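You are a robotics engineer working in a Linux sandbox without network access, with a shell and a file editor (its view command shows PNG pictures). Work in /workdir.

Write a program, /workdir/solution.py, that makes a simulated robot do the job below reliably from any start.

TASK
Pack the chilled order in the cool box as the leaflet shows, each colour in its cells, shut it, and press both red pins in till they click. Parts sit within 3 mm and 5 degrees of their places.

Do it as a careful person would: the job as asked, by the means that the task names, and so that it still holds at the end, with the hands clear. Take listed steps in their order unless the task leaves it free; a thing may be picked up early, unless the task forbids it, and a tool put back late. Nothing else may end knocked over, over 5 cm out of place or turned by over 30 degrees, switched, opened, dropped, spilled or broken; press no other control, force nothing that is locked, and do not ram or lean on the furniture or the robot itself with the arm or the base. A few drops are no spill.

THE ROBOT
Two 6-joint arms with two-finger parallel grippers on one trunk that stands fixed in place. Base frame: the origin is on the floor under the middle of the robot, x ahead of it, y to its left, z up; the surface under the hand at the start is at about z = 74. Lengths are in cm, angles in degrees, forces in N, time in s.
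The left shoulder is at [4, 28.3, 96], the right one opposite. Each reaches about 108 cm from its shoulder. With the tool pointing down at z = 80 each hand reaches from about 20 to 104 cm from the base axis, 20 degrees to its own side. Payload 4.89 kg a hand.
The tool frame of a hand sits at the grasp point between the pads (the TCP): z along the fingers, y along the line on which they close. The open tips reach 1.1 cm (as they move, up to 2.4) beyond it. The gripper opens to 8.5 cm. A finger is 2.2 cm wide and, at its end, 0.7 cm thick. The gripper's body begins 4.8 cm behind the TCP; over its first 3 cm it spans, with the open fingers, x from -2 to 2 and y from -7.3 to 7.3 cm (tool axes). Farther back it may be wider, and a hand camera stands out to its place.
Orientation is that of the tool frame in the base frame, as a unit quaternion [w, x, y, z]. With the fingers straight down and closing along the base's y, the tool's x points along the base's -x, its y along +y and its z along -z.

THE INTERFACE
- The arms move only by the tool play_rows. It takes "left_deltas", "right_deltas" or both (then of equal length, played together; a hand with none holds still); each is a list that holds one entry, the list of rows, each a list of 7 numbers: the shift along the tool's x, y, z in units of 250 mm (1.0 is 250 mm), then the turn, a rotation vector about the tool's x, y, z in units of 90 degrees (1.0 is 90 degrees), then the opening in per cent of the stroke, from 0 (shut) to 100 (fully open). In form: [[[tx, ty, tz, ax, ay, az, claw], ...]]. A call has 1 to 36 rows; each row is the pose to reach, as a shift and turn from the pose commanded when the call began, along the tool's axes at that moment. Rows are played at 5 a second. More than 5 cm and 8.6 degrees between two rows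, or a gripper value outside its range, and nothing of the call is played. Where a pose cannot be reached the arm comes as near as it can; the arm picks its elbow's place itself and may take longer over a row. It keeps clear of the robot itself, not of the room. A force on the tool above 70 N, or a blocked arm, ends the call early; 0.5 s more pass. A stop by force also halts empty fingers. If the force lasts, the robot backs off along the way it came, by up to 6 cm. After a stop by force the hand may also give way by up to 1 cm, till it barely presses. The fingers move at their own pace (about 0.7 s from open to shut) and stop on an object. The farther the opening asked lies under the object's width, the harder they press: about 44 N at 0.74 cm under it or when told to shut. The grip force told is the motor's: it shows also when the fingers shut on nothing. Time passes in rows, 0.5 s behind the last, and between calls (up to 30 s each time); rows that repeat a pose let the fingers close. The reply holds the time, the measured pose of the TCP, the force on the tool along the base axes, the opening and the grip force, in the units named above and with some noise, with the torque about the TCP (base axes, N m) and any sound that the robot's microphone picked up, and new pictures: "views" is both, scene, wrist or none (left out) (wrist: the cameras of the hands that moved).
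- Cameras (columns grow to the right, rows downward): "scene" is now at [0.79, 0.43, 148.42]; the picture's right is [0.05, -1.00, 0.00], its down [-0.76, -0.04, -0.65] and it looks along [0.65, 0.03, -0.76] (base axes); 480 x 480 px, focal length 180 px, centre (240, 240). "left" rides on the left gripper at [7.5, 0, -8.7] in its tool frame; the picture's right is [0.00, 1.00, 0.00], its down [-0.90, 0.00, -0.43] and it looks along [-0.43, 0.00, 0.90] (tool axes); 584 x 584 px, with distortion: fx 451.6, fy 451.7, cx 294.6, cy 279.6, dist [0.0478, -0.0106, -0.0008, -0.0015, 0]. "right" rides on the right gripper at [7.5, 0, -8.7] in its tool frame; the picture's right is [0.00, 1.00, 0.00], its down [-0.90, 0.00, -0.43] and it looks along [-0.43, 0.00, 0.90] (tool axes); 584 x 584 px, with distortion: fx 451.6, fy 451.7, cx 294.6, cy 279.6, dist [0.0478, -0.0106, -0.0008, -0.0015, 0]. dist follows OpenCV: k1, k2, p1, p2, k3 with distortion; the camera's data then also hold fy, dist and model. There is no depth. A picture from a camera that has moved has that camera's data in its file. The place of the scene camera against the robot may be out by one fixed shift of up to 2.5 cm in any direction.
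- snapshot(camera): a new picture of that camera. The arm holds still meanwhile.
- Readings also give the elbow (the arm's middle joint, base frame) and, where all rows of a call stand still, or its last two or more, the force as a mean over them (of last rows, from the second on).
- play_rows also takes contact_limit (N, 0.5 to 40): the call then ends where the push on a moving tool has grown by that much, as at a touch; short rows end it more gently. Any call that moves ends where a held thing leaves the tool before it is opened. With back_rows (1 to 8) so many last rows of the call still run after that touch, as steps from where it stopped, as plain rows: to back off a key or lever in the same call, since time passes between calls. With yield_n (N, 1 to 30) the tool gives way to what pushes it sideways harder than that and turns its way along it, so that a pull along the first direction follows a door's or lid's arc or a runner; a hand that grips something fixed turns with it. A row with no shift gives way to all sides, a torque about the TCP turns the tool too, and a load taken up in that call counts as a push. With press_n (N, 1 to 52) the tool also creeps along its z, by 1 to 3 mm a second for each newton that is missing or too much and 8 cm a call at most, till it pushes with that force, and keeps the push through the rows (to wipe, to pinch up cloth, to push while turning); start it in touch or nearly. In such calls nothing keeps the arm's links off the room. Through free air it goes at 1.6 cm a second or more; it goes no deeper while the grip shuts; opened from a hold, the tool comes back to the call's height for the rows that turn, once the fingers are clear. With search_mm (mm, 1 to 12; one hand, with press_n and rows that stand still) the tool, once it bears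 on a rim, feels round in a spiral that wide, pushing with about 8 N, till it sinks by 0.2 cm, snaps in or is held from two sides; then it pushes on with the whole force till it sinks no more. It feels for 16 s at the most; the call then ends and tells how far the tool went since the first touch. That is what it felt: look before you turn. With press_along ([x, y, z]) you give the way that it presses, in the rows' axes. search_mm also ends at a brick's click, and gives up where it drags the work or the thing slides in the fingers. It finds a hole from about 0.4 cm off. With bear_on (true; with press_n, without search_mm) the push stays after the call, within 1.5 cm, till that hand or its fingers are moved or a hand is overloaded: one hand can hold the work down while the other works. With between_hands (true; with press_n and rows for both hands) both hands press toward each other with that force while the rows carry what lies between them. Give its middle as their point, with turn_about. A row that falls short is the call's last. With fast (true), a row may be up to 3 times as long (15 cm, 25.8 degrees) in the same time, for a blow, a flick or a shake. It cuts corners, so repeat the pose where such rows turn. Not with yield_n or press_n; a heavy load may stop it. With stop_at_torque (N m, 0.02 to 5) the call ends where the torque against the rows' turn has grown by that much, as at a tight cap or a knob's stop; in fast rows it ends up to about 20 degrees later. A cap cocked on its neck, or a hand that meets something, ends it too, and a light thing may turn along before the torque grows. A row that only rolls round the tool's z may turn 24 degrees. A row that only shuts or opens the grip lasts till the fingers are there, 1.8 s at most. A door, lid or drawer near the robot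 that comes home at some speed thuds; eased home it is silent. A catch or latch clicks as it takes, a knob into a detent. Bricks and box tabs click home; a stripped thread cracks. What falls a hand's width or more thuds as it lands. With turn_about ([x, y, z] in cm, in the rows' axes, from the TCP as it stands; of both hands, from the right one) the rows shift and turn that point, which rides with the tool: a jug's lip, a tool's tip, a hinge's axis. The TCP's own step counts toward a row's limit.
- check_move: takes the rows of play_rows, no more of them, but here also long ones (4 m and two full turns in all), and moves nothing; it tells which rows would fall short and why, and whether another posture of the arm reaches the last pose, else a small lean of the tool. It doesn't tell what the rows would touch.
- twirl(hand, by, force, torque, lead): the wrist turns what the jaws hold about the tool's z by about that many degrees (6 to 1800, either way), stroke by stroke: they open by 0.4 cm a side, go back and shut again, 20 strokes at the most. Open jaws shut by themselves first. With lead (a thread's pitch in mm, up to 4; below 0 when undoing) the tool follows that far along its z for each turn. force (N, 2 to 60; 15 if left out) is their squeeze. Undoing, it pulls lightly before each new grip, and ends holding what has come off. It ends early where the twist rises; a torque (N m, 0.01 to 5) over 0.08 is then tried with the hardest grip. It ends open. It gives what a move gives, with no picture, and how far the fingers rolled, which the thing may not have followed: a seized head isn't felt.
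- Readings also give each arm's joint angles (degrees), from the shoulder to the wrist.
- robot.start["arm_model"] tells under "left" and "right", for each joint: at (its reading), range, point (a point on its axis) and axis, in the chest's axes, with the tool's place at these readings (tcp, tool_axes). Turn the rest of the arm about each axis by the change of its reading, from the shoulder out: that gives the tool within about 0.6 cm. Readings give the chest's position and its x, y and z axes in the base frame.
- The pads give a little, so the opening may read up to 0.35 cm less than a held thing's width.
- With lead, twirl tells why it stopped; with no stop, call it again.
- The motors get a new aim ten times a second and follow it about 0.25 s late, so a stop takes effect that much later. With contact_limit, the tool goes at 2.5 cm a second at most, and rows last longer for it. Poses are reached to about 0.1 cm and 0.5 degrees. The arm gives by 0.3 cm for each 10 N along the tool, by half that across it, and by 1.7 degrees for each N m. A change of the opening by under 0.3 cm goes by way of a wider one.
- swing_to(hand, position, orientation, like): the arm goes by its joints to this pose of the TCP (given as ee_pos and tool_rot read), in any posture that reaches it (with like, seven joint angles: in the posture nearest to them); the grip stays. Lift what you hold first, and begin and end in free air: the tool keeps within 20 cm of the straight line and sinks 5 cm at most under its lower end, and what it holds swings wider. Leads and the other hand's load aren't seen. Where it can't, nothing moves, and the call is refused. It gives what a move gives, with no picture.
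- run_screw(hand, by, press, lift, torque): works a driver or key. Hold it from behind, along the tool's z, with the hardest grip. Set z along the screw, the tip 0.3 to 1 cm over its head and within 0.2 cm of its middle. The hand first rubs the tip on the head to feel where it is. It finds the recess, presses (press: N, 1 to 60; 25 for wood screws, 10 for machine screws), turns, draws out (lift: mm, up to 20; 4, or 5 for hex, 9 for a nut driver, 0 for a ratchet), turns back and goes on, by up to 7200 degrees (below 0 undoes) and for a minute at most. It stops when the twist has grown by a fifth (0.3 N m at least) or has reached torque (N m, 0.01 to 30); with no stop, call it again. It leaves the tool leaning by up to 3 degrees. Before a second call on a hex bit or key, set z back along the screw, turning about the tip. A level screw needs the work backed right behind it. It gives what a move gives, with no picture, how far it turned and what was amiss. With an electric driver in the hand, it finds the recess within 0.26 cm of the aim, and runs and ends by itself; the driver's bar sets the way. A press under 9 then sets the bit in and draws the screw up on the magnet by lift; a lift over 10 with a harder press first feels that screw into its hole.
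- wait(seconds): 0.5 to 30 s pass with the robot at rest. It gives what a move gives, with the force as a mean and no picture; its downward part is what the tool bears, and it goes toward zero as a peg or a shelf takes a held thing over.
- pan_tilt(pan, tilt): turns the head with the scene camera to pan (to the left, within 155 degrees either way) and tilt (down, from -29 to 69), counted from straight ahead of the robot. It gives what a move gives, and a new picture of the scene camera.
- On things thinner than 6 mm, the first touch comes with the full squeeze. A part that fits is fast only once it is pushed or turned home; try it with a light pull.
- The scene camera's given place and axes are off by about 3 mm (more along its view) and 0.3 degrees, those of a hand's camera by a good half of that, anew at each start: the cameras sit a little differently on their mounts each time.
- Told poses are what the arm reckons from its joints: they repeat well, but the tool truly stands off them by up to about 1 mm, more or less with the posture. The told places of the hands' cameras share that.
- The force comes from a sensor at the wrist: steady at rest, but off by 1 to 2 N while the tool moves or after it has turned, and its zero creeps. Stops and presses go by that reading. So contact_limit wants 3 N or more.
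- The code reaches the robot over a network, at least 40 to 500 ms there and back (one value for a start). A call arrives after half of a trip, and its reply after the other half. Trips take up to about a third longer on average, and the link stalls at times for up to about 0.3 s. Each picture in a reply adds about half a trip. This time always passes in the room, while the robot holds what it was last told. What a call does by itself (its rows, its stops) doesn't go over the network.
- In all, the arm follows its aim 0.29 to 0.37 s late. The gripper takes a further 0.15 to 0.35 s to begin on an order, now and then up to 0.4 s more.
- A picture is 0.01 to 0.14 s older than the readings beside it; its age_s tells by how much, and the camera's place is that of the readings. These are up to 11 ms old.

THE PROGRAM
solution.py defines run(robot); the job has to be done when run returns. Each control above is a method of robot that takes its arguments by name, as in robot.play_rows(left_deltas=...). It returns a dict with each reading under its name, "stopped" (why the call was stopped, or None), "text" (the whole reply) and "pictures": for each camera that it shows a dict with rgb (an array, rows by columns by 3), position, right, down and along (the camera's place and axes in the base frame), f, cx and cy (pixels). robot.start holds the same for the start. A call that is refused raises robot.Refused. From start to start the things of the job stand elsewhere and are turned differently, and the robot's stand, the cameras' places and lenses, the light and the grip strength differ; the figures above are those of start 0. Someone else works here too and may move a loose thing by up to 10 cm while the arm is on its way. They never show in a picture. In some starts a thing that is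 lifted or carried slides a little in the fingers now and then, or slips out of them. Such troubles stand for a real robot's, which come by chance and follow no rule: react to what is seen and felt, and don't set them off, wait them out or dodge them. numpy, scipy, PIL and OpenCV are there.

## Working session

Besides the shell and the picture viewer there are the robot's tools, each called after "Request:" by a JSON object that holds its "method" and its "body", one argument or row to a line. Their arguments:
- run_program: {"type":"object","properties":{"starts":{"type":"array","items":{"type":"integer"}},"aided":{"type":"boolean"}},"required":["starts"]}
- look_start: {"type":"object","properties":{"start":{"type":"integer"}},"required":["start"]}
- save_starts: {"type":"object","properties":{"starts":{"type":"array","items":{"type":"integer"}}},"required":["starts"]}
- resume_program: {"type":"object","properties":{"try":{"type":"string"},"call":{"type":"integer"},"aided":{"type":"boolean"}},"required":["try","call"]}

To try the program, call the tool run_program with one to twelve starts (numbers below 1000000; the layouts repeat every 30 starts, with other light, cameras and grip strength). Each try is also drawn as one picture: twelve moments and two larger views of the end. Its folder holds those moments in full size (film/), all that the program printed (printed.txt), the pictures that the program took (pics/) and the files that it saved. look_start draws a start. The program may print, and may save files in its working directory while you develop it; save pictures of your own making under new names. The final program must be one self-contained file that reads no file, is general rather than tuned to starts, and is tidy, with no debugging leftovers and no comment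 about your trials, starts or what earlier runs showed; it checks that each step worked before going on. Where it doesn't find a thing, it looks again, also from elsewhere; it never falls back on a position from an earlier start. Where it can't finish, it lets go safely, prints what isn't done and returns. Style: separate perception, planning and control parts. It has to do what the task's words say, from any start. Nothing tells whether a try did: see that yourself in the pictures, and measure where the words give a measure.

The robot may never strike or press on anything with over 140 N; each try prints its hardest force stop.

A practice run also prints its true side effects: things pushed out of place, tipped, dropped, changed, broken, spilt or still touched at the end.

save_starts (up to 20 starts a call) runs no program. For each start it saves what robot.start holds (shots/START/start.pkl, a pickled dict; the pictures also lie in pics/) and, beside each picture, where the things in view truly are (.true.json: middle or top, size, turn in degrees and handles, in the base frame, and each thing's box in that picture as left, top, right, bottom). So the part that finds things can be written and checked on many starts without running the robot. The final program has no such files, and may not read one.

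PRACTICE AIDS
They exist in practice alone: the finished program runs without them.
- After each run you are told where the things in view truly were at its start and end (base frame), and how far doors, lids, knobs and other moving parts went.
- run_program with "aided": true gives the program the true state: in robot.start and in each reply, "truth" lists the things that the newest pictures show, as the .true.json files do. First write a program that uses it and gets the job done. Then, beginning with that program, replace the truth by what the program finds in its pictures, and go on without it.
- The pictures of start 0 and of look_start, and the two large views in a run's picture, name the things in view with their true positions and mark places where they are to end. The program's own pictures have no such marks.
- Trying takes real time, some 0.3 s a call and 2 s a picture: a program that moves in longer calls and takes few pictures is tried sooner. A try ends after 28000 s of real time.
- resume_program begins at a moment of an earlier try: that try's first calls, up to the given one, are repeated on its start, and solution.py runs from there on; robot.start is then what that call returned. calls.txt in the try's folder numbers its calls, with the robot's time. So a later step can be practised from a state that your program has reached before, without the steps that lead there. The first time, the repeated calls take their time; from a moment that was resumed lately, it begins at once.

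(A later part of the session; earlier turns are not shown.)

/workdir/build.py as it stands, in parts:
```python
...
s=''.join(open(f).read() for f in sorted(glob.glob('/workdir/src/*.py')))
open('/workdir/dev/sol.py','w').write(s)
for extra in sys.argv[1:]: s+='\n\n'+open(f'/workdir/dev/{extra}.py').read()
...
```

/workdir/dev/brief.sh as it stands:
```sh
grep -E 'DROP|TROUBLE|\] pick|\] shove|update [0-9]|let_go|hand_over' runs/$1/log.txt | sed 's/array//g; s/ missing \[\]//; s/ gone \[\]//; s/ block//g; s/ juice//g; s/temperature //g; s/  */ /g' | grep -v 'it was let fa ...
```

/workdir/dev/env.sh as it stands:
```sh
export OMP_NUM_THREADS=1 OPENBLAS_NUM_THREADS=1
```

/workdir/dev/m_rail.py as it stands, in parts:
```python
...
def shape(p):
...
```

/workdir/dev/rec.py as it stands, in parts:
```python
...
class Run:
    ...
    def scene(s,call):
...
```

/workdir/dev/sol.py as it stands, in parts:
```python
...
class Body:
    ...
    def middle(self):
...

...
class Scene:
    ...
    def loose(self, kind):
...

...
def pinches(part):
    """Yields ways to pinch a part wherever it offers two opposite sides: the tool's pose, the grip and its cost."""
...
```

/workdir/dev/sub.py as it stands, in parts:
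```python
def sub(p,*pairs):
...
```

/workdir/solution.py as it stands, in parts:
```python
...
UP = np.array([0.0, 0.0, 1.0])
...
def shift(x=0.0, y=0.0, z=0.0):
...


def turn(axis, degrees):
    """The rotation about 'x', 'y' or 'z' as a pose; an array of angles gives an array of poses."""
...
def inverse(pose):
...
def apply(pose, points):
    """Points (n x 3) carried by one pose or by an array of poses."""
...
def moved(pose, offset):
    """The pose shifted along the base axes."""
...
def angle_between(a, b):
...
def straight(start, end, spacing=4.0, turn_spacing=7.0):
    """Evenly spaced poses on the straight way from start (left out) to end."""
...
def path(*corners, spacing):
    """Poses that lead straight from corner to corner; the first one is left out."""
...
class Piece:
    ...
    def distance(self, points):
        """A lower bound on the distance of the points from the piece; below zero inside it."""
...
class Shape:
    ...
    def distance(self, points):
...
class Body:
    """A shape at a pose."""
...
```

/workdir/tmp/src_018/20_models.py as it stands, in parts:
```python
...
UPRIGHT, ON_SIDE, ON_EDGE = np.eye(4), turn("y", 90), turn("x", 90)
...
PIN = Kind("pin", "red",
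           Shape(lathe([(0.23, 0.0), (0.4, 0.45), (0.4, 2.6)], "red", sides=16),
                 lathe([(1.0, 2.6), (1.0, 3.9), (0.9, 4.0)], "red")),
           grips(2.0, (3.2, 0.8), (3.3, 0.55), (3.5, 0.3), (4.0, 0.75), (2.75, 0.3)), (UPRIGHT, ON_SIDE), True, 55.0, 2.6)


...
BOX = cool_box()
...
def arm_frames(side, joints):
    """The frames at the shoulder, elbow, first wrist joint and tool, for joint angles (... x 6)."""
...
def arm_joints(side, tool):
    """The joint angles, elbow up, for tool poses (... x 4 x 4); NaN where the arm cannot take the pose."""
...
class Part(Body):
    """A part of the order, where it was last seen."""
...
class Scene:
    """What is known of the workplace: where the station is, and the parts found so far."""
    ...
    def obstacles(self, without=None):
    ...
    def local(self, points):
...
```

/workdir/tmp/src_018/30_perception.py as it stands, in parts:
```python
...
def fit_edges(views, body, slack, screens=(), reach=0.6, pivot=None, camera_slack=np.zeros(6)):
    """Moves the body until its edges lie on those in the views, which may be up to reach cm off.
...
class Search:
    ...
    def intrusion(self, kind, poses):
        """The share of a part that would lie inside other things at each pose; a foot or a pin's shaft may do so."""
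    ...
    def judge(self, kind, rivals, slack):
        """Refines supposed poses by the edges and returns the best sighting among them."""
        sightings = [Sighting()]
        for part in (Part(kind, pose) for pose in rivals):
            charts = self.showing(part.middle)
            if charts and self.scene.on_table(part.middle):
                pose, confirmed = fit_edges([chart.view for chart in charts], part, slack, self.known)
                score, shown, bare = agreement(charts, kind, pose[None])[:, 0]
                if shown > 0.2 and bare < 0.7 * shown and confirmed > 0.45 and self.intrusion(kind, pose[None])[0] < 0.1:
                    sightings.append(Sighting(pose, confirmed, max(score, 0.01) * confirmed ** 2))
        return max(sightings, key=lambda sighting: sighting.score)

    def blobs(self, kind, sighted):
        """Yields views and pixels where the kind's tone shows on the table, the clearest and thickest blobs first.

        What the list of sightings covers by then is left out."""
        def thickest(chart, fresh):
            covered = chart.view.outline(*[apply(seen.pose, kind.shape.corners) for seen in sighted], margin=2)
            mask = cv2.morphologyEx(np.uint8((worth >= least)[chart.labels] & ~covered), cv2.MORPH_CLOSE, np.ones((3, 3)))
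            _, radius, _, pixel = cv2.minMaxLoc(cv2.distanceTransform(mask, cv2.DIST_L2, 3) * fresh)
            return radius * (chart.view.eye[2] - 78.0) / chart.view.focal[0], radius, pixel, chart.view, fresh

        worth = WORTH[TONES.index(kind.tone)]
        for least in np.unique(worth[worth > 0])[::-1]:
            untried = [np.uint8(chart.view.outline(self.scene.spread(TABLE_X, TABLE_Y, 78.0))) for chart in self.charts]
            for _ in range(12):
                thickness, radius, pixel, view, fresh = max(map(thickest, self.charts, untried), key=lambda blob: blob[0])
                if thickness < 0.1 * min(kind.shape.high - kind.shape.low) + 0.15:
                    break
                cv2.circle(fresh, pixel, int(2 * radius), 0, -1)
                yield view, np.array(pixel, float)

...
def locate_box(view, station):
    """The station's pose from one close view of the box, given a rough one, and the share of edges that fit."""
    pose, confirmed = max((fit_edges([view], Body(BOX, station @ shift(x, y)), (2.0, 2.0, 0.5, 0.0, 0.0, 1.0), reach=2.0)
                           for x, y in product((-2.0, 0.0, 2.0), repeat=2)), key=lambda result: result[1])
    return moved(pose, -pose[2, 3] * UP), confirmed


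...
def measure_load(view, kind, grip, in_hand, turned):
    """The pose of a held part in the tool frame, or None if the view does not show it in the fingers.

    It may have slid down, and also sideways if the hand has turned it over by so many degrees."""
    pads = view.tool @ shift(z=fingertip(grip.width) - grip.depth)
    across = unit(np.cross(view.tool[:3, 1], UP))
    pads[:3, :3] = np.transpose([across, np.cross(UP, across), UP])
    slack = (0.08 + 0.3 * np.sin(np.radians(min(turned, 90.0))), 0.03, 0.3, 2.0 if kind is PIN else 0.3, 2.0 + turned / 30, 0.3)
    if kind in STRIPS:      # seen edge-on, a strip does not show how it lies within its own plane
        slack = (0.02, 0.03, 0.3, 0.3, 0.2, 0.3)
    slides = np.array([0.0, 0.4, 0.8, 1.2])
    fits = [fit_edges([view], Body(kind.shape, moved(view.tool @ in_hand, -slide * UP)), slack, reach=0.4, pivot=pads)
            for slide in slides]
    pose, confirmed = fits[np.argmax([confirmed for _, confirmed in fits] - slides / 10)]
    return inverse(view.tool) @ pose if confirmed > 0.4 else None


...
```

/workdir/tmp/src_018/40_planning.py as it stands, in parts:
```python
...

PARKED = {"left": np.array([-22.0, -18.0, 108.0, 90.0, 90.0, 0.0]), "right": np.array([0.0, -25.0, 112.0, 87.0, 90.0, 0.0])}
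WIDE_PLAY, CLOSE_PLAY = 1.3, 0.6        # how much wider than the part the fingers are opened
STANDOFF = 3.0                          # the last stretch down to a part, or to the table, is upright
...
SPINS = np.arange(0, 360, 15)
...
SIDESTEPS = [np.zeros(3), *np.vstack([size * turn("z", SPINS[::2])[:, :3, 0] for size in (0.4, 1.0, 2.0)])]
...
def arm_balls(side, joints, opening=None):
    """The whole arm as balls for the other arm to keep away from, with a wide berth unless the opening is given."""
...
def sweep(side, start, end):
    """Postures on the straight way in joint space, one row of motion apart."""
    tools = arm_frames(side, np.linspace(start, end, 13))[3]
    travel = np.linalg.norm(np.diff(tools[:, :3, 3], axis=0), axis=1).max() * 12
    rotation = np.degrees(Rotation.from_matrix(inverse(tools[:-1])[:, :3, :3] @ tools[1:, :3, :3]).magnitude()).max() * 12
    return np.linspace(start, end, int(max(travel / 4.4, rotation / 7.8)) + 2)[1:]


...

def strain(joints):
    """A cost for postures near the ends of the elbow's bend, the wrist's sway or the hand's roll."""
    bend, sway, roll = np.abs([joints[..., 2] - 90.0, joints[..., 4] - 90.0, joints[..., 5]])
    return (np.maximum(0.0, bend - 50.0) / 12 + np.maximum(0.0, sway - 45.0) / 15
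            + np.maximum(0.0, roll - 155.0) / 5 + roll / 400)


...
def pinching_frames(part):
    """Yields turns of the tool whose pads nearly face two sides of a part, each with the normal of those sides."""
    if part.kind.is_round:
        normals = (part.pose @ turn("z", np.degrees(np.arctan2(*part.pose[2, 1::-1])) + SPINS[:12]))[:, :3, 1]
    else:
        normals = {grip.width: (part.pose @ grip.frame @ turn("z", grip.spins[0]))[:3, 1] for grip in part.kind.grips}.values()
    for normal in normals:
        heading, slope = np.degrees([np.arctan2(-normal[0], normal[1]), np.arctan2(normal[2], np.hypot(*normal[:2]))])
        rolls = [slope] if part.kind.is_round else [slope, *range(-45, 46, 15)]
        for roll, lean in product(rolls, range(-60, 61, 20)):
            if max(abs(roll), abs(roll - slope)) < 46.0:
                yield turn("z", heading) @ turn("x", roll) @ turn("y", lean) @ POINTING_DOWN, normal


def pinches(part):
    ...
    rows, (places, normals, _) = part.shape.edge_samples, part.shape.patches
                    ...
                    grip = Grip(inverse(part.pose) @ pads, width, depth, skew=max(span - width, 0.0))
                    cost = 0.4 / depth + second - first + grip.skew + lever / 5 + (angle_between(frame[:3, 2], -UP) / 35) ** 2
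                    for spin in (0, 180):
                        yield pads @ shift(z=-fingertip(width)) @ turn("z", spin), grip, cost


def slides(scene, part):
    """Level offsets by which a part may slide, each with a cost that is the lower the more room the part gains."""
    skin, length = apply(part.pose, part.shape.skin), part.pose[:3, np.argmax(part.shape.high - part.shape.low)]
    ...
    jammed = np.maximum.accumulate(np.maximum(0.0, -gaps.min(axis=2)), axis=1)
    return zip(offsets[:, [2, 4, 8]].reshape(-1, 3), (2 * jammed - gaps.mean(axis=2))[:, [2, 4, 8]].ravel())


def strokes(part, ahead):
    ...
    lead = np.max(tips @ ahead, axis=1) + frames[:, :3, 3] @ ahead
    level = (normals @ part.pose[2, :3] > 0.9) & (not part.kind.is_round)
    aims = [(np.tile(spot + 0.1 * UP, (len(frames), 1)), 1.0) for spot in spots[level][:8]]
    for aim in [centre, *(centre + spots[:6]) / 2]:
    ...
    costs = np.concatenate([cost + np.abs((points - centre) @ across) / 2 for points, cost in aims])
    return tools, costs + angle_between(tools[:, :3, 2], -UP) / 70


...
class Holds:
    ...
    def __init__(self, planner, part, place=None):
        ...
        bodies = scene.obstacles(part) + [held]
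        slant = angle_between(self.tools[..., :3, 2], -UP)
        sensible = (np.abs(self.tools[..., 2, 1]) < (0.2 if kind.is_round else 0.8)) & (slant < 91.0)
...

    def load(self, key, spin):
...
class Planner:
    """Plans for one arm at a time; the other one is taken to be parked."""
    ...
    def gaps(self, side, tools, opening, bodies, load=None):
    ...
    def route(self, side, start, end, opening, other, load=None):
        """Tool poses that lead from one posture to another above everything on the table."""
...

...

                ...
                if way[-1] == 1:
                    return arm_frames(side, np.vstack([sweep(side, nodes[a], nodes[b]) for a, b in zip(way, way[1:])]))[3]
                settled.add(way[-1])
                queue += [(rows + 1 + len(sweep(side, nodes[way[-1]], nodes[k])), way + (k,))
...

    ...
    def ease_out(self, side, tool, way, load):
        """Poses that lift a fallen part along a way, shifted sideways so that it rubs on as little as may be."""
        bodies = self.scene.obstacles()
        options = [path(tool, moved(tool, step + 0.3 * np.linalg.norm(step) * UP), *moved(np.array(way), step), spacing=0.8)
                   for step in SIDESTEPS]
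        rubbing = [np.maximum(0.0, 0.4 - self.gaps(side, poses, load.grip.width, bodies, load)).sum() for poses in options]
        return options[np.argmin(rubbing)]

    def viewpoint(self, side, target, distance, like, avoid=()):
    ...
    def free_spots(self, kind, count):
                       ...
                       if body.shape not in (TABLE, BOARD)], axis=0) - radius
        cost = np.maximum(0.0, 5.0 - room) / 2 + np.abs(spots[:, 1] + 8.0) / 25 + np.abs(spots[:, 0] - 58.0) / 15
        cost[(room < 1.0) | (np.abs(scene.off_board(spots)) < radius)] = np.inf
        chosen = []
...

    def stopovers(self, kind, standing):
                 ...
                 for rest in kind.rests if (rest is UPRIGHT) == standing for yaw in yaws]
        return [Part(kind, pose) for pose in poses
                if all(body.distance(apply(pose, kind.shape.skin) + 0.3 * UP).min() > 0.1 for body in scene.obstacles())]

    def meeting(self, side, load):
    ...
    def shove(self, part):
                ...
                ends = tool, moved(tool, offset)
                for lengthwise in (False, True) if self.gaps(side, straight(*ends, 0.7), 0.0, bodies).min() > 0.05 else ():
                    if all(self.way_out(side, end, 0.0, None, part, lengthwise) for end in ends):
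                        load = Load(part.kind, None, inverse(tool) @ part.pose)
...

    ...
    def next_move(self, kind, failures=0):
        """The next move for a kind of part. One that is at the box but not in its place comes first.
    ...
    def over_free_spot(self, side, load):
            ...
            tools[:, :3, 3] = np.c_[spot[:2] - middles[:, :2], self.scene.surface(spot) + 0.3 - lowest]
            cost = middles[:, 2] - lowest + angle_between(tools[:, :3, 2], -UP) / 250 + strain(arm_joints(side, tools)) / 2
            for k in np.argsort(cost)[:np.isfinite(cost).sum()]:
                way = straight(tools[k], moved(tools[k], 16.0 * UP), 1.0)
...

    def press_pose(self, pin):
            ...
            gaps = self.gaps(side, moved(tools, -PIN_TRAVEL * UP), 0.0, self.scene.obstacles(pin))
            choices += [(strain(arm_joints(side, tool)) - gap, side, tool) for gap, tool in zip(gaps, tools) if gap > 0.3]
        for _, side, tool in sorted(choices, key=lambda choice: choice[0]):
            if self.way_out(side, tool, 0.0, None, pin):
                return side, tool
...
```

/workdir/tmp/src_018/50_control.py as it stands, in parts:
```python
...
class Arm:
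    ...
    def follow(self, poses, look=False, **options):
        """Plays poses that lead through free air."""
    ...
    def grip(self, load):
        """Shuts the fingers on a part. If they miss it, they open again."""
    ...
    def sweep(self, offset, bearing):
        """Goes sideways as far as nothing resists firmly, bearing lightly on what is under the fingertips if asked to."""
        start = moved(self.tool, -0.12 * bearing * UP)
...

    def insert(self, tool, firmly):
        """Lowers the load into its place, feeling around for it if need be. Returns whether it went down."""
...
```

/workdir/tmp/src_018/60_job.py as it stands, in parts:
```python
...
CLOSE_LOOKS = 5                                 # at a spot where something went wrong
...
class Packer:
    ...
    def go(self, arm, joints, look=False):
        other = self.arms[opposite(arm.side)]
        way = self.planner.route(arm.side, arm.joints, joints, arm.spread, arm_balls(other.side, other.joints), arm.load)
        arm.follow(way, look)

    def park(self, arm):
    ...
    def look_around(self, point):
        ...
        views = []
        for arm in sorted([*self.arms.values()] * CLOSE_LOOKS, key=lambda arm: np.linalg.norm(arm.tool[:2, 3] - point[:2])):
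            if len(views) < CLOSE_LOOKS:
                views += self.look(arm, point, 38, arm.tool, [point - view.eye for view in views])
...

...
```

```bash
cd /workdir && . dev/env.sh && cat > /tmp/e.py <<'E'
import sys; sys.path.insert(0,'/workdir/dev')
from sub import *
sub('src/20_models.py',('''(2.75, 0.3)), (UPRIGHT, ON_SIDE), True, 55.0, 2.6)''','''(2.75, 0.3)),
           (UPRIGHT, ON_SIDE), True, 55.0, 2.6)'''))
sub('src/30_perception.py',
('''                if shown > 0.2 and bare < 0.7 * shown and confirmed > 0.45 and self.intrusion(kind, pose[None])[0] < 0.1:
''','''                is_seen = shown > 0.2 and bare < 0.7 * shown and confirmed > 0.45
                if is_seen and self.intrusion(kind, pose[None])[0] < 0.1:
'''),
('''            mask = cv2.morphologyEx(np.uint8((worth >= least)[chart.labels] & ~covered), cv2.MORPH_CLOSE, np.ones((3, 3)))
''','''            mask = np.uint8((worth >= least)[chart.labels] & ~covered)
            mask = cv2.morphologyEx(mask, cv2.MORPH_CLOSE, np.ones((3, 3)))
'''),
('''                thickness, radius, pixel, view, fresh = max(map(thickest, self.charts, untried), key=lambda blob: blob[0])
''','''                candidates = map(thickest, self.charts, untried)
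                thickness, radius, pixel, view, fresh = max(candidates, key=lambda blob: blob[0])
'''),
('''    pose, confirmed = max((fit_edges([view], Body(BOX, station @ shift(x, y)), (2.0, 2.0, 0.5, 0.0, 0.0, 1.0), reach=2.0)
                           for x, y in product((-2.0, 0.0, 2.0), repeat=2)), key=lambda result: result[1])
''','''    fits = [fit_edges([view], Body(BOX, station @ shift(x, y)), (2.0, 2.0, 0.5, 0.0, 0.0, 1.0), reach=2.0)
            for x, y in product((-2.0, 0.0, 2.0), repeat=2)]
    pose, confirmed = max(fits, key=lambda fit: fit[1])
'''),
('''    slack = (0.08 + 0.3 * np.sin(np.radians(min(turned, 90.0))), 0.03, 0.3, 2.0 if kind is PIN else 0.3, 2.0 + turned / 30, 0.3)
''','''    sideways = 0.08 + 0.3 * np.sin(np.radians(min(turned, 90.0)))
    slack = (sideways, 0.03, 0.3, 2.0 if kind is PIN else 0.3, 2.0 + turned / 30, 0.3)
'''))
sub('src/40_planning.py',
('''90.0, 90.0, 0.0]), "right": np.array([0.0, -25.0''','''90.0, 90.0, 0.0]),
          "right": np.array([0.0, -25.0'''),
('''    travel = np.linalg.norm(np.diff(tools[:, :3, 3], axis=0), axis=1).max() * 12
    rotation = np.degrees(Rotation.from_matrix(inverse(tools[:-1])[:, :3, :3] @ tools[1:, :3, :3]).magnitude()).max() * 12
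''','''    steps = inverse(tools[:-1]) @ tools[1:]
    travel = np.linalg.norm(steps[:, :3, 3], axis=1).max() * len(steps)
    rotation = np.degrees(Rotation.from_matrix(steps[:, :3, :3]).magnitude()).max() * len(steps)
'''),
('''        normals = {grip.width: (part.pose @ grip.frame @ turn("z", grip.spins[0]))[:3, 1] for grip in part.kind.grips}.values()
''','''        by_width = {grip.width: grip for grip in part.kind.grips}
        normals = [(part.pose @ grip.frame @ turn("z", grip.spins[0]))[:3, 1] for grip in by_width.values()]
'''),
('''                    cost = 0.4 / depth + second - first + grip.skew + lever / 5 + (angle_between(frame[:3, 2], -UP) / 35) ** 2
''','''                    cost = 0.4 / depth + second - first + grip.skew + lever / 5 + (slant_of(frame) / 35) ** 2
'''),
('''                    return arm_frames(side, np.vstack([sweep(side, nodes[a], nodes[b]) for a, b in zip(way, way[1:])]))[3]
''','''                    postures = np.vstack([sweep(side, nodes[a], nodes[b]) for a, b in zip(way, way[1:])])
                    return arm_frames(side, postures)[3]
'''),
('''        bodies = self.scene.obstacles()
        options = [path(tool, moved(tool, step + 0.3 * np.linalg.norm(step) * UP), *moved(np.array(way), step), spacing=0.8)
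                   for step in SIDESTEPS]
        rubbing = [np.maximum(0.0, 0.4 - self.gaps(side, poses, load.grip.width, bodies, load)).sum() for poses in options]
        return options[np.argmin(rubbing)]
''','''        def poses(step):
            aside = moved(tool, step + 0.3 * np.linalg.norm(step) * UP)
            return path(tool, aside, *moved(np.array(way), step), spacing=0.8)

        def rubbing(option):
            return np.maximum(0.0, 0.4 - self.gaps(side, option, load.grip.width, self.scene.obstacles(), load)).sum()

        return min(map(poses, SIDESTEPS), key=rubbing)
'''),
('''        return [Part(kind, pose) for pose in poses
                if all(body.distance(apply(pose, kind.shape.skin) + 0.3 * UP).min() > 0.1 for body in scene.obstacles())]
''','''        bodies = scene.obstacles()
        return [Part(kind, pose) for pose in poses
                if all(body.distance(apply(pose, kind.shape.skin) + 0.3 * UP).min() > 0.1 for body in bodies)]
'''),
('''                for lengthwise in (False, True) if self.gaps(side, straight(*ends, 0.7), 0.0, bodies).min() > 0.05 else ():
''','''                is_free = self.gaps(side, straight(*ends, 0.7), 0.0, bodies).min() > 0.05
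                for lengthwise in (False, True) if is_free else ():
'''),
('''            cost = middles[:, 2] - lowest + angle_between(tools[:, :3, 2], -UP) / 250 + strain(arm_joints(side, tools)) / 2
''','''            cost = middles[:, 2] - lowest + slant_of(tools) / 250 + strain(arm_joints(side, tools)) / 2
'''),
('''            choices += [(strain(arm_joints(side, tool)) - gap, side, tool) for gap, tool in zip(gaps, tools) if gap > 0.3]
''','''            choices += [(strain(arm_joints(side, tool)) - gap, side, tool)
                        for gap, tool in zip(gaps, tools) if gap > 0.3]
'''),
('angle_between(tools[:, :3, 2], -UP)','slant_of(tools)'),
('angle_between(self.tools[..., :3, 2], -UP)','slant_of(self.tools)'),
('''def strain(joints):''','''def slant_of(tools):
    """By how much the fingers are off pointing straight down."""
    return angle_between(tools[..., :3, 2], -UP)


def strain(joints):'''),
('''    """Level offsets by which a part may slide, each with a cost that is the lower the more room the part gains."""''',
 '''    """Level offsets by which a part may slide, each with a cost.

    That is the lower the more room the part gains and the nearer it comes to where both hands work at ease."""'''),
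('''    return zip(offsets[:, [2, 4, 8]].reshape(-1, 3), (2 * jammed - gaps.mean(axis=2))[:, [2, 4, 8]].ravel())
''','''    costs = 2 * jammed - gaps.mean(axis=2) + np.linalg.norm((part.middle + offsets)[..., :2] - HANDY, axis=-1) / 8
    return zip(offsets[:, [2, 4, 8]].reshape(-1, 3), costs[:, [2, 4, 8]].ravel())
'''),
('''        cost = np.maximum(0.0, 5.0 - room) / 2 + np.abs(spots[:, 1] + 8.0) / 25 + np.abs(spots[:, 0] - 58.0) / 15
''','''        cost = np.maximum(0.0, 5.0 - room) / 2 + np.sum(np.abs(spots[:, :2] - HANDY) / (15, 25), axis=1)
'''),
('''WIDE_PLAY, CLOSE_PLAY =''','''HANDY = 58.0, -8.0                      # the spot of the table at which both hands work most easily
WIDE_PLAY, CLOSE_PLAY ='''),
)
sub('src/50_control.py',('"""Goes sideways as far as nothing resists firmly, bearing lightly on what is under the fingertips if asked to."""','"""Goes sideways as far as nothing resists firmly; if asked to, the fingertips bear lightly downward."""'))
sub('src/60_job.py',
('''        way = self.planner.route(arm.side, arm.joints, joints, arm.spread, arm_balls(other.side, other.joints), arm.load)
        arm.follow(way, look)
''','''        berth = arm_balls(other.side, other.joints)
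        arm.follow(self.planner.route(arm.side, arm.joints, joints, arm.spread, berth, arm.load), look)
'''),
('''        for arm in sorted([*self.arms.values()] * CLOSE_LOOKS, key=lambda arm: np.linalg.norm(arm.tool[:2, 3] - point[:2])):
''','''        nearest_first = sorted(self.arms.values(), key=lambda arm: np.linalg.norm(arm.tool[:2, 3] - point[:2]))
        for arm, _ in product(nearest_first, range(CLOSE_LOOKS)):
'''))
E
python3 /tmp/e.py && python3 build.py && awk 'length>120 {print FILENAME":"FNR}' src/*.py; python3 -m pyflakes solution.py 2>&1 | head; cat > /tmp/a.py <<'E'
import sys; sys.path.insert(0,'/workdir/dev')
from rec import *
import time
R=Run('018_start6')
K={k.name:k for k,_ in S.LEAFLET}
for r in R.recs:
    if r['tag']=='pick' and r['call'] in (532,543,554,576):
        st=r['state']; sc=S.Scene(st['station'])
        for n,p,pl in st['parts']:
            q=S.Part(K[n],p); q.place=pl; sc.parts.append(q)
        t=time.time(); m=S.Planner(sc).next_move(S.PIN)
        print(r['call'],sc.local([m.part.middle])[0].round(1),m.part.pose[:3,2].round(2),m.side,m.load.grip is None,None if m.target is None else (m.target[:3,3]-m.part.pose[:3,3]).round(1),'%.1f'%(time.time()-t))
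E
python3 /tmp/a.py; cd dev && python3 t_plan.py 0 5 9 2>&1 | cut -c1-200
```

```text
python3.13: No module named pyflakes
532 [  9.9 -19.6  76.2] [ 0.96  0.29 -0.  ] right True [ 0.6 -1.9  0. ] 8.0
543 [  9.9 -20.1  76.2] [ 0.97  0.26 -0.  ] right True [-2.1 -7.7  0. ] 7.5
554 [ 16.9 -23.8  75. ] [-0.99 -0.1  -0.  ] right True [2.  0.2 0. ] 7.9
576 [ 19.5 -23.6  74.8] [-0.97 -0.12  0.22] right True [2.  0.2 0. ] 7.4
0 [74. 12.] 24 t46 ice _R0:38/52>>up(11.1) ice _R2:0/0>>lie(18.7) ice _L3:30/60>>up(13.3) temp_R1:23/22>>lie(13.9) temp_R0:60/30(8.6) pin_L2:33/30(7.0)
5 [74. 12.] 22 t28 ice _L0:38/52>>up(11.1) ice _R0:38/52>>up(11.2)
9 [79. 12.] 25 t44 ice _L3:30/60>>up(13.8) ice _R3:23/67>>up(14.0) ice _R3:15/15>>lie(19.2) ice _R3:30/60>>up(13.3) beet_R0:30/30>>lie(13.0) beet_R0:60/30(7.5) pinL0:37/38(7.2)
```

```bash
cd /workdir && . dev/env.sh && cat > /tmp/e.py <<'E'
import sys; sys.path.insert(0,'/workdir/dev')
from sub import *
sub('src/40_planning.py',('''        normals = (part.pose @ turn("z", np.degrees(np.arctan2(*part.pose[2, 1::-1])) + SPINS[:12]))[:, :3, 1]
''','''        around = part.pose @ turn("z", np.degrees(np.arctan2(*part.pose[2, 1::-1])) + SPINS[:12])
        normals = [*around[:, :3, 1], part.pose[:3, 2]]
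'''))
E
python3 /tmp/e.py && python3 build.py && sed -i "s/,'%.1f'%(time.time()-t))/,m.load.grip and (round(m.load.grip.width,1),m.load.grip.depth,round(S.slant_of(m.grasp))),'%.1f'%(time.time()-t))/" /tmp/a.py && python3 /tmp/a.py
```

```text
532 [  9.9 -19.6  76.2] [ 0.96  0.29 -0.  ] right True [ 0.6 -1.9  0. ] None 7.7
543 [  9.9 -20.1  76.2] [ 0.97  0.26 -0.  ] right True [-2.1 -7.7  0. ] None 8.0
554 [ 16.9 -23.8  75. ] [-0.99 -0.1  -0.  ] right True [2.  0.2 0. ] None 8.3
576 [ 19.5 -23.6  74.8] [-0.97 -0.12  0.22] right True [2.  0.2 0. ] None 7.3
```

```bash
cd /workdir && . dev/env.sh && cat > /tmp/b.py <<'E'
import sys; sys.path.insert(0,'/workdir/dev')
from rec import *
import time
R=Run('018_start6')
K={k.name:k for k,_ in S.LEAFLET}
for r in R.recs:
    if r['tag']=='pick' and r['call'] in (532,554):
        st=r['state']; sc=S.Scene(st['station'])
        for n,p,pl in st['parts']:
            q=S.Part(K[n],p); q.place=pl; sc.parts.append(q)
        part=sc.loose(S.PIN)[0]; P=S.Planner(sc)
        o=list(S.pinches(part)); print(len(o),set(round(g.width,1) for _,g,_ in o),sc.station[:3,3], part.middle)
        tools=np.array([t for t,g,c in o if g.width>3.5])
        if len(tools):
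            print('reach',[(~np.isnan(S.arm_joints(s,tools)[:,0])).sum() for s in S.SIDES])
            for b in sc.obstacles(part)+[part]:
                g=P.gaps('right',tools,4.6,[b]); ok=np.isfinite(g)
                if (g[ok]<0.05).any(): print([n for n in dir(S) if getattr(S,n) is b.shape],b.middle.round(0),(g[ok]<0.05).sum(),ok.sum())
E
python3 /tmp/b.py
```

```text
1124 {np.float64(0.8), np.float64(1.4), np.float64(2.0), np.float64(4.0)} [79.16  7.08 -0.  ] [ 88.91 -12.56  76.23]
reach [np.int64(8), np.int64(24)]
['TABLE'] [75. 51. 67.] 2 24
['BOARD'] [73.  5. 75.] 7 24
['BOX'] [79.  7. 79.] 7 24
['LEAFLET_STAND'] [100.   5.  87.] 24 24
[] [ 87. -10.  77.] 14 24
[] [82. -1. 81.] 6 24
[] [83.  3. 81.] 2 24
[] [79.  7. 86.] 10 24
1124 {np.float64(0.8), np.float64(1.4), np.float64(2.0), np.float64(4.0)} [79.16  7.08 -0.  ] [ 95.95 -16.8   74.96]
reach [np.int64(0), np.int64(0)]
```

```bash
cd /workdir && . dev/env.sh && cat > /tmp/e.py <<'E'
import sys; sys.path.insert(0,'/workdir/dev')
from sub import *
sub('src/40_planning.py',('''    level = (normals @ part.pose[2, :3] > 0.9) & (not part.kind.is_round)
''','''    rolls = part.kind.is_round and abs(ahead @ part.pose[:3, 2]) < 0.8
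    level = (normals @ part.pose[2, :3] > 0.9) & (not rolls)
'''))
E
python3 /tmp/e.py && python3 build.py && python3 /tmp/a.py
```

```text
532 [  9.9 -19.6  76.2] [ 0.96  0.29 -0.  ] right True [-5.5 -5.8  0. ] None 8.7
543 [  9.9 -20.1  76.2] [ 0.97  0.26 -0.  ] right True [-5.6 -5.7  0. ] None 8.9
554 [ 16.9 -23.8  75. ] [-0.99 -0.1  -0.  ] right True [ 7.3 -3.3  0. ] None 6.9
576 [ 19.5 -23.6  74.8] [-0.97 -0.12  0.22] right True [-3.2 -2.4  0. ] None 6.5
```

```bash
cd /workdir && . dev/env.sh && cat > /tmp/e.py <<'E'
import sys; sys.path.insert(0,'/workdir/dev')
from sub import *
sub('src/40_planning.py',('''    costs = 2 * jammed - gaps.mean(axis=2) + np.linalg.norm((part.middle + offsets)[..., :2] - HANDY, axis=-1) / 8
''','''    costs = 2 * jammed - gaps.mean(axis=2) + np.maximum(0.0, part.middle[0] + offsets[..., 0] - EASY_REACH) / 3
'''),
('''That is the lower the more room the part gains and the nearer it comes to where both hands work at ease.''','''That is the lower the more room the part gains, and the less it stays beyond easy reach.'''),
('''WIDE_PLAY, CLOSE_PLAY =''','''EASY_REACH = 85.0                       # straight ahead
WIDE_PLAY, CLOSE_PLAY ='''))
E
python3 /tmp/e.py && python3 build.py && python3 /tmp/a.py && python3 build.py hook && rm -rf tmp/src_019 && cp -r src tmp/src_019
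```

```text
532 [  9.9 -19.6  76.2] [ 0.96  0.29 -0.  ] right True [-5.5 -5.8  0. ] None 9.4
543 [  9.9 -20.1  76.2] [ 0.97  0.26 -0.  ] right True [-5.6 -5.7  0. ] None 9.0
554 [ 16.9 -23.8  75. ] [-0.99 -0.1  -0.  ] right True [-3.2 -2.3  0. ] None 6.6
576 [ 19.5 -23.6  74.8] [-0.97 -0.12  0.22] right True [-3.2 -2.4  0. ] None 6.1
```

Request:
{"method": "run_program", "body": {
  "starts": [20,21,22,23,24,25,26,27]
}}

```text
start 20: the program ran to its end; ended at 994 s after 289 calls; force stops 0; side effects: none; picture: runs/019_start20/film.png
truly, at the start (base frame, cm): cool box lid middle [67.2, 43.1, 78.8], turned 18.0 degrees; ice block middle [40.4, -11.4, 78.5], turned -91.0 degrees; ice block middle [66.2, -13.4, 79.7], turned 35.0 degrees; ice block middle [56.7, -17.3, 79.7], turned -154.0 degrees; ice block middle [56.9, -28.2, 79.7], turned -36.0 degrees; brown grid strip middle [55.3, 15.5, 77.7], turned -90.0 degrees; yellow grid strip middle [55.3, -1.0, 77.7], turned -90.0 degrees; brown grid strip middle [50.3, 15.5, 77.7], turned -90.0 degrees; yellow grid strip middle [50.3, -1.0, 77.7], turned -90.0 degrees; carrot juice bottle middle [57.8, -44.0, 75.8], turned -3.0 degrees; kale juice bottle middle [63.4, -23.7, 79.6], turned -56.0 degrees; carrot juice bottle middle [43.4, -2.3, 78.4], turned 23.0 degrees; beet juice bottle middle [42.7, -32.2, 78.4], turned 180.0 degrees; temperature logger middle [72.4, -41.5, 78.3], turned 44.0 degrees; beet juice bottle middle [70.3, -25.7, 79.6], turned 26.0 degrees; carrot juice bottle middle [85.1, -29.3, 78.4], turned -8.0 degrees
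truly, at the end (base frame, cm): cool box lid middle [69.3, 6.9, 86.4], turned -90.0 degrees; seal pin middle [69.3, 20.8, 83.5], turned -88.0 degrees
The order is packed, the lid is on and both pins are home.

start 21: the program ran to its end; ended at 1329 s after 375 calls; force stops 0; side effects: none; picture: runs/019_start21/film.png
truly, at the start (base frame, cm): cool box lid middle [56.9, 46.6, 78.8], turned -145.0 degrees; ice block middle [51.8, -8.5, 79.7], turned -90.0 degrees; ice block middle [38.6, -30.3, 76.8], turned 101.0 degrees; ice block middle [48.2, -17.9, 79.7], turned 173.0 degrees; ice block middle [49.2, -40.8, 76.8], turned -4.0 degrees; brown grid strip middle [55.3, 20.5, 77.7], turned -90.0 degrees; yellow grid strip middle [55.3, 4.0, 77.7], turned -90.0 degrees; brown grid strip middle [50.3, 20.5, 77.7], turned -90.0 degrees; yellow grid strip middle [50.3, 4.0, 77.7], turned -90.0 degrees; carrot juice bottle middle [73.8, -9.0, 79.6], turned 93.0 degrees; kale juice bottle middle [87.6, -18.5, 75.8], turned -90.0 degrees; carrot juice bottle middle [63.9, -21.8, 79.6], turned 88.0 degrees; beet juice bottle middle [75.5, -22.2, 79.6], turned 170.0 degrees; temperature logger middle [39.9, -10.2, 75.7], turned -90.0 degrees; beet juice bottle middle [72.6, -39.8, 75.8], turned -3.0 degrees; carrot juice bottle middle [57.9, -39.7, 75.8], turned 178.0 degrees
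truly, at the end (base frame, cm): cool box lid middle [69.3, 12.0, 86.4], turned 90.0 degrees; seal pin middle [69.2, 25.8, 83.5], turned 96.0 degrees; labelled carton middle [18.0, -65.0, 94.5], turned 178.0 degrees
Looking again, as the ice block slipped out of the fingers.
Looking again, as the beet juice slipped out of the fingers.
The order is packed, the lid is on and both pins are home.

start 22: the program ran to its end; ended at 1603 s after 452 calls; force stops 0; side effects: cb ice0 on the floor; picture: runs/019_start22/film.png
truly, at the start (base frame, cm): cool box lid middle [67.0, 40.8, 78.8], turned -9.0 degrees; ice block middle [49.8, 12.8, 75.0], turned 109.0 degrees; ice block middle [53.2, -31.1, 78.5], turned 64.0 degrees; ice block middle [57.1, 2.4, 79.7], turned 174.0 degrees; ice block middle [52.3, -24.3, 78.5], turned -46.0 degrees; brown grid strip middle [65.3, 20.5, 77.7], turned -90.0 degrees; yellow grid strip middle [65.3, 4.0, 77.7], turned -90.0 degrees; brown grid strip middle [60.3, 20.5, 77.7], turned -90.0 degrees; yellow grid strip middle [60.3, 4.0, 77.7], turned -90.0 degrees; carrot juice bottle middle [95.8, -26.2, 78.4], turned -85.0 degrees; kale juice bottle middle [87.0, -19.1, 79.6], turned -178.0 degrees; carrot juice bottle middle [71.0, -14.6, 79.6], turned 95.0 degrees; beet juice bottle middle [96.0, -18.3, 78.4], turned 36.0 degrees; temperature logger middle [76.3, -15.1, 79.5], turned -92.0 degrees; beet juice bottle middle [60.4, -39.7, 75.8], turned -1.0 degrees; carrot juice bottle middle [75.1, -8.2, 79.6], turned 65.0 degrees
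truly, at the end (base frame, cm): cool box lid middle [67.0, 40.8, 78.8], turned -9.0 degrees; ice block middle [76.0, 3.6, 81.3], turned 90.0 degrees; ice block middle [82.5, 20.3, 81.3], turned -90.0 degrees; ice block middle [82.4, 3.7, 81.3], turned -90.0 degrees; brown grid strip middle [81.3, 11.9, 79.3], turned -90.0 degrees; yellow grid strip middle [79.2, 14.0, 79.3], turned 0.0 degrees; brown grid strip middle [77.1, 11.9, 79.3], turned -90.0 degrees; yellow grid strip middle [79.2, 9.8, 79.3], turned 180.0 degrees; carrot juice bottle middle [95.8, -26.2, 78.4], turned -85.0 degrees; kale juice bottle middle [87.0, -19.1, 79.6], turned -178.0 degrees; carrot juice bottle middle [71.0, -14.6, 79.6], turned 95.0 degrees; beet juice bottle middle [96.0, -18.3, 78.4], turned 36.0 degrees; temperature logger middle [76.3, -15.1, 79.5], turned -92.0 degrees; beet juice bottle middle [60.4, -39.7, 75.8], turned -1.0 degrees; carrot juice bottle middle [75.1, -8.2, 79.6], turned 65.0 degrees; kale juice bottle middle [73.9, -34.3, 78.4], turned -157.0 degrees
Looking again, as the ice block slipped out of the fingers.
Looking again, as the ice block slipped out of the fingers.
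Looking again, as the ice block is not to be found.
Looking again, as the ice block is not to be found.
Looking again, as the ice block is not to be found.
Looking again, as the ice block is not to be found.
Looking again, as the ice block is not to be found.
Looking again, as the ice block is not to be found.
Giving up, as the ice block is not to be found. Not done: 1 x ice block to put in place, 1 x temperature logger to put in place, 2 x kale juice to put in place, 2 x beet juice to put in place, 4 x carrot juice to put in place, 1 x lid to put in place, 2 x pin to put in place, 2 x pin to press.

start 23: the program ran to its end; ended at 1033 s after 317 calls; force stops 0; side effects: none; picture: runs/019_start23/film.png
truly, at the start (base frame, cm): cool box lid middle [67.4, 44.1, 78.8], turned 81.0 degrees; ice block middle [68.1, -36.1, 79.7], turned -63.0 degrees; ice block middle [65.9, -25.5, 79.7], turned -155.0 degrees; ice block middle [81.1, -28.3, 79.7], turned 95.0 degrees; ice block middle [47.3, -25.5, 78.5], turned -63.0 degrees; brown grid strip middle [60.3, 15.5, 77.7], turned -90.0 degrees; yellow grid strip middle [60.3, -1.0, 77.7], turned -90.0 degrees; brown grid strip middle [55.3, 15.5, 77.7], turned -90.0 degrees; yellow grid strip middle [55.3, -1.0, 77.7], turned -90.0 degrees; carrot juice bottle middle [43.9, -3.0, 75.8], turned -93.0 degrees; kale juice bottle middle [91.8, -26.6, 78.4], turned 176.0 degrees; carrot juice bottle middle [49.4, -31.2, 78.4], turned -75.0 degrees; beet juice bottle middle [73.9, -12.6, 79.6], turned -79.0 degrees; temperature logger middle [65.9, -41.5, 78.3], turned -3.0 degrees; beet juice bottle middle [56.3, -39.4, 78.4], turned 173.0 degrees; carrot juice bottle middle [76.0, -36.2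, 79.6], turned 69.0 degrees
truly, at the end (base frame, cm): cool box lid middle [74.3, 7.1, 86.4], turned -90.0 degrees; seal pin middle [74.3, -6.7, 83.5], turned 120.0 degrees; seal pin middle [74.3, 20.9, 83.5], turned -15.0 degrees
Looking again, as the brown strip slipped out of the fingers.
Looking again, as the yellow strip slipped out of the fingers.
Looking again, as the carrot juice has moved.
The order is packed, the lid is on and both pins are home.

start 24: the program ran to its end; ended at 1014 s after 305 calls; force stops 0; side effects: none; picture: runs/019_start24/film.png
truly, at the start (base frame, cm): cool box lid middle [82.6, 39.8, 78.8], turned -164.0 degrees; ice block middle [57.3, 7.0, 78.5], turned 49.0 degrees; ice block middle [57.8, -18.5, 78.5], turned -102.0 degrees; ice block middle [87.7, -40.1, 78.5], turned 169.0 degrees; ice block middle [61.4, -39.3, 78.5], turned 61.0 degrees; brown grid strip middle [70.3, 15.5, 77.7], turned -90.0 degrees; yellow grid strip middle [70.3, -1.0, 77.7], turned -90.0 degrees; brown grid strip middle [65.3, 15.5, 77.7], turned -90.0 degrees; yellow grid strip middle [65.3, -1.0, 77.7], turned -90.0 degrees; carrot juice bottle middle [74.3, -29.4, 79.6], turned -13.0 degrees; kale juice bottle middle [99.6, -28.6, 78.4], turned 114.0 degrees; carrot juice bottle middle [69.9, -22.8, 79.6], turned -132.0 degrees; beet juice bottle middle [62.9, -30.6, 79.6], turned -56.0 degrees; temperature logger middle [56.7, -31.0, 78.3], turned 151.0 degrees; beet juice bottle middle [80.9, -39.5, 78.4], turned 141.0 degrees; carrot juice bottle middle [91.6, -14.5, 79.6], turned -168.0 degrees
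truly, at the end (base frame, cm): cool box lid middle [84.4, 7.0, 86.4], turned 90.0 degrees; seal pin middle [84.4, 20.8, 83.5], turned -76.0 degrees; seal pin middle [84.3, -6.8, 83.5], turned -72.0 degrees
The order is packed, the lid is on and both pins are home.

start 25: the program ran to its end; ended at 1291 s after 339 calls; force stops 0; side effects: none; picture: runs/019_start25/film.png
truly, at the start (base frame, cm): cool box lid middle [64.4, 40.5, 78.8], turned 20.0 degrees; ice block middle [48.1, -19.4, 78.5], turned -137.0 degrees; ice block middle [51.7, -31.2, 79.7], turned 93.0 degrees; ice block middle [49.4, -37.4, 78.5], turned 3.0 degrees; ice block middle [65.4, -33.9, 79.7], turned -45.0 degrees; brown grid strip middle [60.3, 15.5, 77.7], turned -90.0 degrees; yellow grid strip middle [60.3, -1.0, 77.7], turned -90.0 degrees; brown grid strip middle [55.3, 15.5, 77.7], turned -90.0 degrees; yellow grid strip middle [55.3, -1.0, 77.7], turned -90.0 degrees; carrot juice bottle middle [87.1, -35.3, 78.4], turned 60.0 degrees; kale juice bottle middle [74.2, -23.2, 79.6], turned -161.0 degrees; carrot juice bottle middle [44.8, -1.2, 75.8], turned 87.0 degrees; beet juice bottle middle [89.8, -28.5, 78.4], turned 59.0 degrees; temperature logger middle [68.0, -25.5, 79.5], turned -134.0 degrees; beet juice bottle middle [78.6, -43.6, 75.8], turned 0.0 degrees; carrot juice bottle middle [73.4, -13.3, 79.6], turned 175.0 degrees
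truly, at the end (base frame, cm): cool box lid middle [74.2, 7.0, 86.4], turned -90.0 degrees; seal pin middle [74.2, 20.8, 83.5], turned -29.0 degrees; seal pin middle [74.3, -6.8, 83.5], turned 26.0 degrees
The order is packed, the lid is on and both pins are home.

start 26: the program ran to its end; ended at 1717 s after 478 calls; force stops 0; side effects: none; picture: runs/019_start26/film.png
truly, at the start (base frame, cm): cool box lid middle [66.2, 34.4, 78.8], turned -178.0 degrees; ice block middle [39.5, -18.4, 76.8], turned -77.0 degrees; ice block middle [72.8, -27.5, 79.7], turned -85.0 degrees; ice block middle [37.5, -13.8, 75.0], turned 97.0 degrees; ice block middle [44.6, -43.6, 78.5], turned -93.0 degrees; brown grid strip middle [55.3, 10.5, 77.7], turned -90.0 degrees; yellow grid strip middle [55.3, -6.0, 77.7], turned -90.0 degrees; brown grid strip middle [50.3, 10.5, 77.7], turned -90.0 degrees; yellow grid strip middle [50.3, -6.0, 77.7], turned -90.0 degrees; carrot juice bottle middle [69.5, -43.9, 78.4], turned -121.0 degrees; kale juice bottle middle [52.3, -49.5, 75.8], turned 176.0 degrees; carrot juice bottle middle [41.3, -31.3, 78.4], turned 118.0 degrees; beet juice bottle middle [77.2, -45.2, 78.4], turned 174.0 degrees; temperature logger middle [67.2, -33.7, 79.5], turned 176.0 degrees; beet juice bottle middle [93.1, -27.6, 75.8], turned 74.0 degrees; carrot juice bottle middle [83.8, -36.6, 78.4], turned -23.0 degrees
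truly, at the end (base frame, cm): cool box lid middle [69.2, 2.1, 86.4], turned 90.0 degrees; seal pin middle [69.2, -11.7, 83.5], turned -99.0 degrees
Looking again, as the yellow strip slipped out of the fingers.
Looking again, as the yellow strip slipped out of the fingers.
Looking again, as the ice block slipped out of the fingers.
Looking again, as the ice block slipped out of the fingers.
Looking again, as the ice block slipped out of the fingers.
Looking again, as the kale juice slipped out of the fingers.
Looking again, as the right hand has no room.
Looking again, as the carrot juice slipped out of the fingers.
The order is packed, the lid is on and both pins are home.

start 27: the program ran to its end; ended at 1441 s after 395 calls; force stops 0; side effects: none; picture: runs/019_start27/film.png
truly, at the start (base frame, cm): cool box lid middle [68.2, 40.0, 78.8], turned -176.0 degrees; ice block middle [52.0, -33.4, 75.0], turned -113.0 degrees; ice block middle [50.6, -22.8, 78.5], turned -73.0 degrees; ice block middle [73.6, -25.1, 79.7], turned -19.0 degrees; ice block middle [51.1, -13.3, 78.5], turned 88.0 degrees; brown grid strip middle [65.3, 15.5, 77.7], turned -90.0 degrees; yellow grid strip middle [65.3, -1.0, 77.7], turned -90.0 degrees; brown grid strip middle [60.3, 15.5, 77.7], turned -90.0 degrees; yellow grid strip middle [60.3, -1.0, 77.7], turned -90.0 degrees; carrot juice bottle middle [54.2, -43.9, 75.8], turned 176.0 degrees; kale juice bottle middle [82.2, -12.1, 79.6], turned 147.0 degrees; carrot juice bottle middle [69.5, -44.2, 75.8], turned 180.0 degrees; beet juice bottle middle [95.0, -21.2, 78.4], turned -19.0 degrees; temperature logger middle [86.5, -33.7, 79.5], turned -4.0 degrees; beet juice bottle middle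 [89.7, -39.2, 78.4], turned 91.0 degrees; carrot juice bottle middle [82.9, -24.8, 79.6], turned 154.0 degrees
truly, at the end (base frame, cm): cool box lid middle [79.4, 6.9, 86.4], turned 90.0 degrees; seal pin middle [79.4, 20.7, 83.5], turned 172.0 degrees; seal pin middle [79.4, -6.9, 83.5], turned 107.0 degrees
Looking again, as the kale juice slipped out of the fingers.
Looking again, as the right hand has no room.
Looking again, as the carrot juice slipped out of the fingers.
Looking again, as the right hand has no room.
Looking again, as the carrot juice slipped out of the fingers.
The order is packed, the lid is on and both pins are home.
```

```bash
cd /workdir && sh dev/brief.sh 019_start22 | cut -c1-170 | head -30; grep -n 'slipped' -B6 runs/019_start22/log.txt | cut -c1-260 | head -30; ls runs/019_start22 runs/019_start22/film
```

```text
[24 80] update 21 views 79.6s new []
[24 80] pick brown strip left at[-19. 8.46 77.67] tilt0 grip0 slant0/0 -> 1 [-2.1 -0. 76.8]
[41 161] pick brown strip left at[-14. 8.49 77.66] tilt0 grip0 slant0/0 -> 0 [ 2.1 0. 76.8]
[57 206] pick yellow strip left at[-13.99 -8.01 77.72] tilt0 grip0 slant0/0 -> 0 [-0. 2.1 76.8]
[73 256] pick yellow strip left at[-18.97 -8.02 77.7 ] tilt0 grip0 slant52/52 -> None [-14. -8. 75.2]
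[84 294] pick yellow strip left at[-14. -8. 77.7] tilt0 grip0 slant0/0 -> 1 [ 0. -2.1 76.8]
[100 348] pick ice right at[-26.05 -43.14 78.46] tilt0 grip0 slant0/0 -> 3 [-3.23 -8.3 76.8 ]
[112 383] pick ice left at[-22.15 -9.63 79.67] tilt0 grip0 slant0/0 -> 0 [ 3.23 8.3 76.8 ]
[118 401] TROUBLE pick the ice slipped out of the fingers
[123 416] update 5 views 1.0s new [('ice', ([-30.41, -11.72, 74.95]), 90)]
[123 416] pick ice right at[-26.95 -36.36 78.5 ] tilt0 grip0 slant8/8 -> 2 [ 3.23 -8.3 76.8 ]
[135 453] pick ice left at[-29.41 0.73 75.01] tilt90 grip3 slant30/60 -> None [-36.96 13.97 73.98]
[142 484] TROUBLE place the ice slipped out of the fingers
[148 504] update 5 views 0.5s missing ['ice'] new []
[157 532] update 13 views 2.9s missing ['ice'] new []
[166 558] update 21 views 3.9s missing ['ice'] new []
[175 586] update 29 views 7.6s missing ['ice'] new []
[184 617] update 37 views 8.5s missing ['ice'] new []
[184 617] pick ice left at[-30.41 -11.72 74.95] tilt90 grip3 slant22/67 -> None [-30.12 1.55 73.98]
[194 665] pick ice left at[-30.12 1.55 78.51] tilt0 grip0 slant0/0 -> 0 [ 3.23 8.3 76.8 ]
[205 699] TROUBLE next_move the ice is not to be found
[210 712] update 5 views 0.7s missing ['ice'] new []
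[219 743] update 13 views 5.7s missing ['ice'] new []
[228 772] update 21 views 7.1s missing ['ice'] new []
[237 803] update 29 views 14.5s missing ['ice'] new []
[246 841] update 37 views 16.4s missing ['ice'] new []
[246 841] TROUBLE next_move the ice is not to be found
[251 871] update 5 views 0.6s missing ['ice'] new []
[260 897] update 13 views 11.2s missing ['ice'] new []
[269 933] update 21 views 12.5s missing ['ice'] new []
87-[112 383] pick ice block left at[-22.15  -9.63  79.67] tilt0 grip0 slant0/0 -> 0 [ 3.23  8.3  76.8 ]
88-[114 392]    measure_part q0.86 d(-0.02 0.02 0.05|-0.1 0.1 -0.4)
89-[115 394]    . l 3 {'contact_limit': 11.0} [57.08  2.51 87.39] F [-0.1  0.1 -0.1] M [-0.02 -0.02  0.  ] w 3.36 0.0 
90-[115 394]    measure_part q0.73 d(0.01 -0.00 0.03|-0.1 0.0 -0.2)
91-[116 397]    . l 8 {'contact_limit': 5.0} [57.09  2.39 84.5 ] F [-0.3 -0.5  0.2] M [ 0.07 -0.03  0.  ] w 3.36 0.1 
92-[118 401]    . l 11 {} [57.07  2.51 92.46] F [ 0.5 -0.2  0.3] M [0.02 0.06 0.  ] w 0.0 27.6 stopped in row 10 (left hand): the held thing left the tool; the commanded pose is now the measured one
93:[118 401] TROUBLE pick the ice block slipped out of the fingers
--
113-[138 469]    measure_part q0.88 d(-0.03 -0.01 0.00|-0.0 -0.0 0.0)
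114-[139 471]    . l 8 {'contact_limit': 5.0} [47.04 12.17 76.5 ] F [ 0.  -0.2 -0.5] M [ 0.04 -0.03  0.02] w 6.93 0.0 
115-[141 480]    . l 19 {'contact_limit': 20.0} [46.98 10.11 88.56] F [-0.3  0.2 -1.3] M [-0.02 -0.04 -0.04] w 5.6 33.4 
116-[141 480] place w5.60
117-[142 484] {'stopped': 'stopped in row 15 (left hand): the held thing left the tool; the commanded pose is now the measured one', 't': 483.5, 'heard': 'thud, thud', 'stopped in row 15 (left hand)': 'the held thing left the tool; the commanded pose is now th
118-[142 484]    . l 18 {} [48.54 24.1  97.58] F [ 0.9 -2.9  1.6] M [ 0.3  -0.08 -0.12] w 0.0 24.6 stopped in row 15 (left hand): the held thing left the tool; the commanded pose is now the measured one heard: thud, thud
119:[142 484] TROUBLE place the ice block slipped out of the fingers
runs/019_start22:
calls.txt
film
film.png
log.txt
pics
printed.txt
recs.pkl
solution.py

runs/019_start22/film:
00_0s.png
01_39s.png
02_80s.png
03_179s.png
04_262s.png
05_375s.png
06_524s.png
07_724s.png
08_961s.png
09_1187s.png
10_1401s.png
11_1603s.png
```

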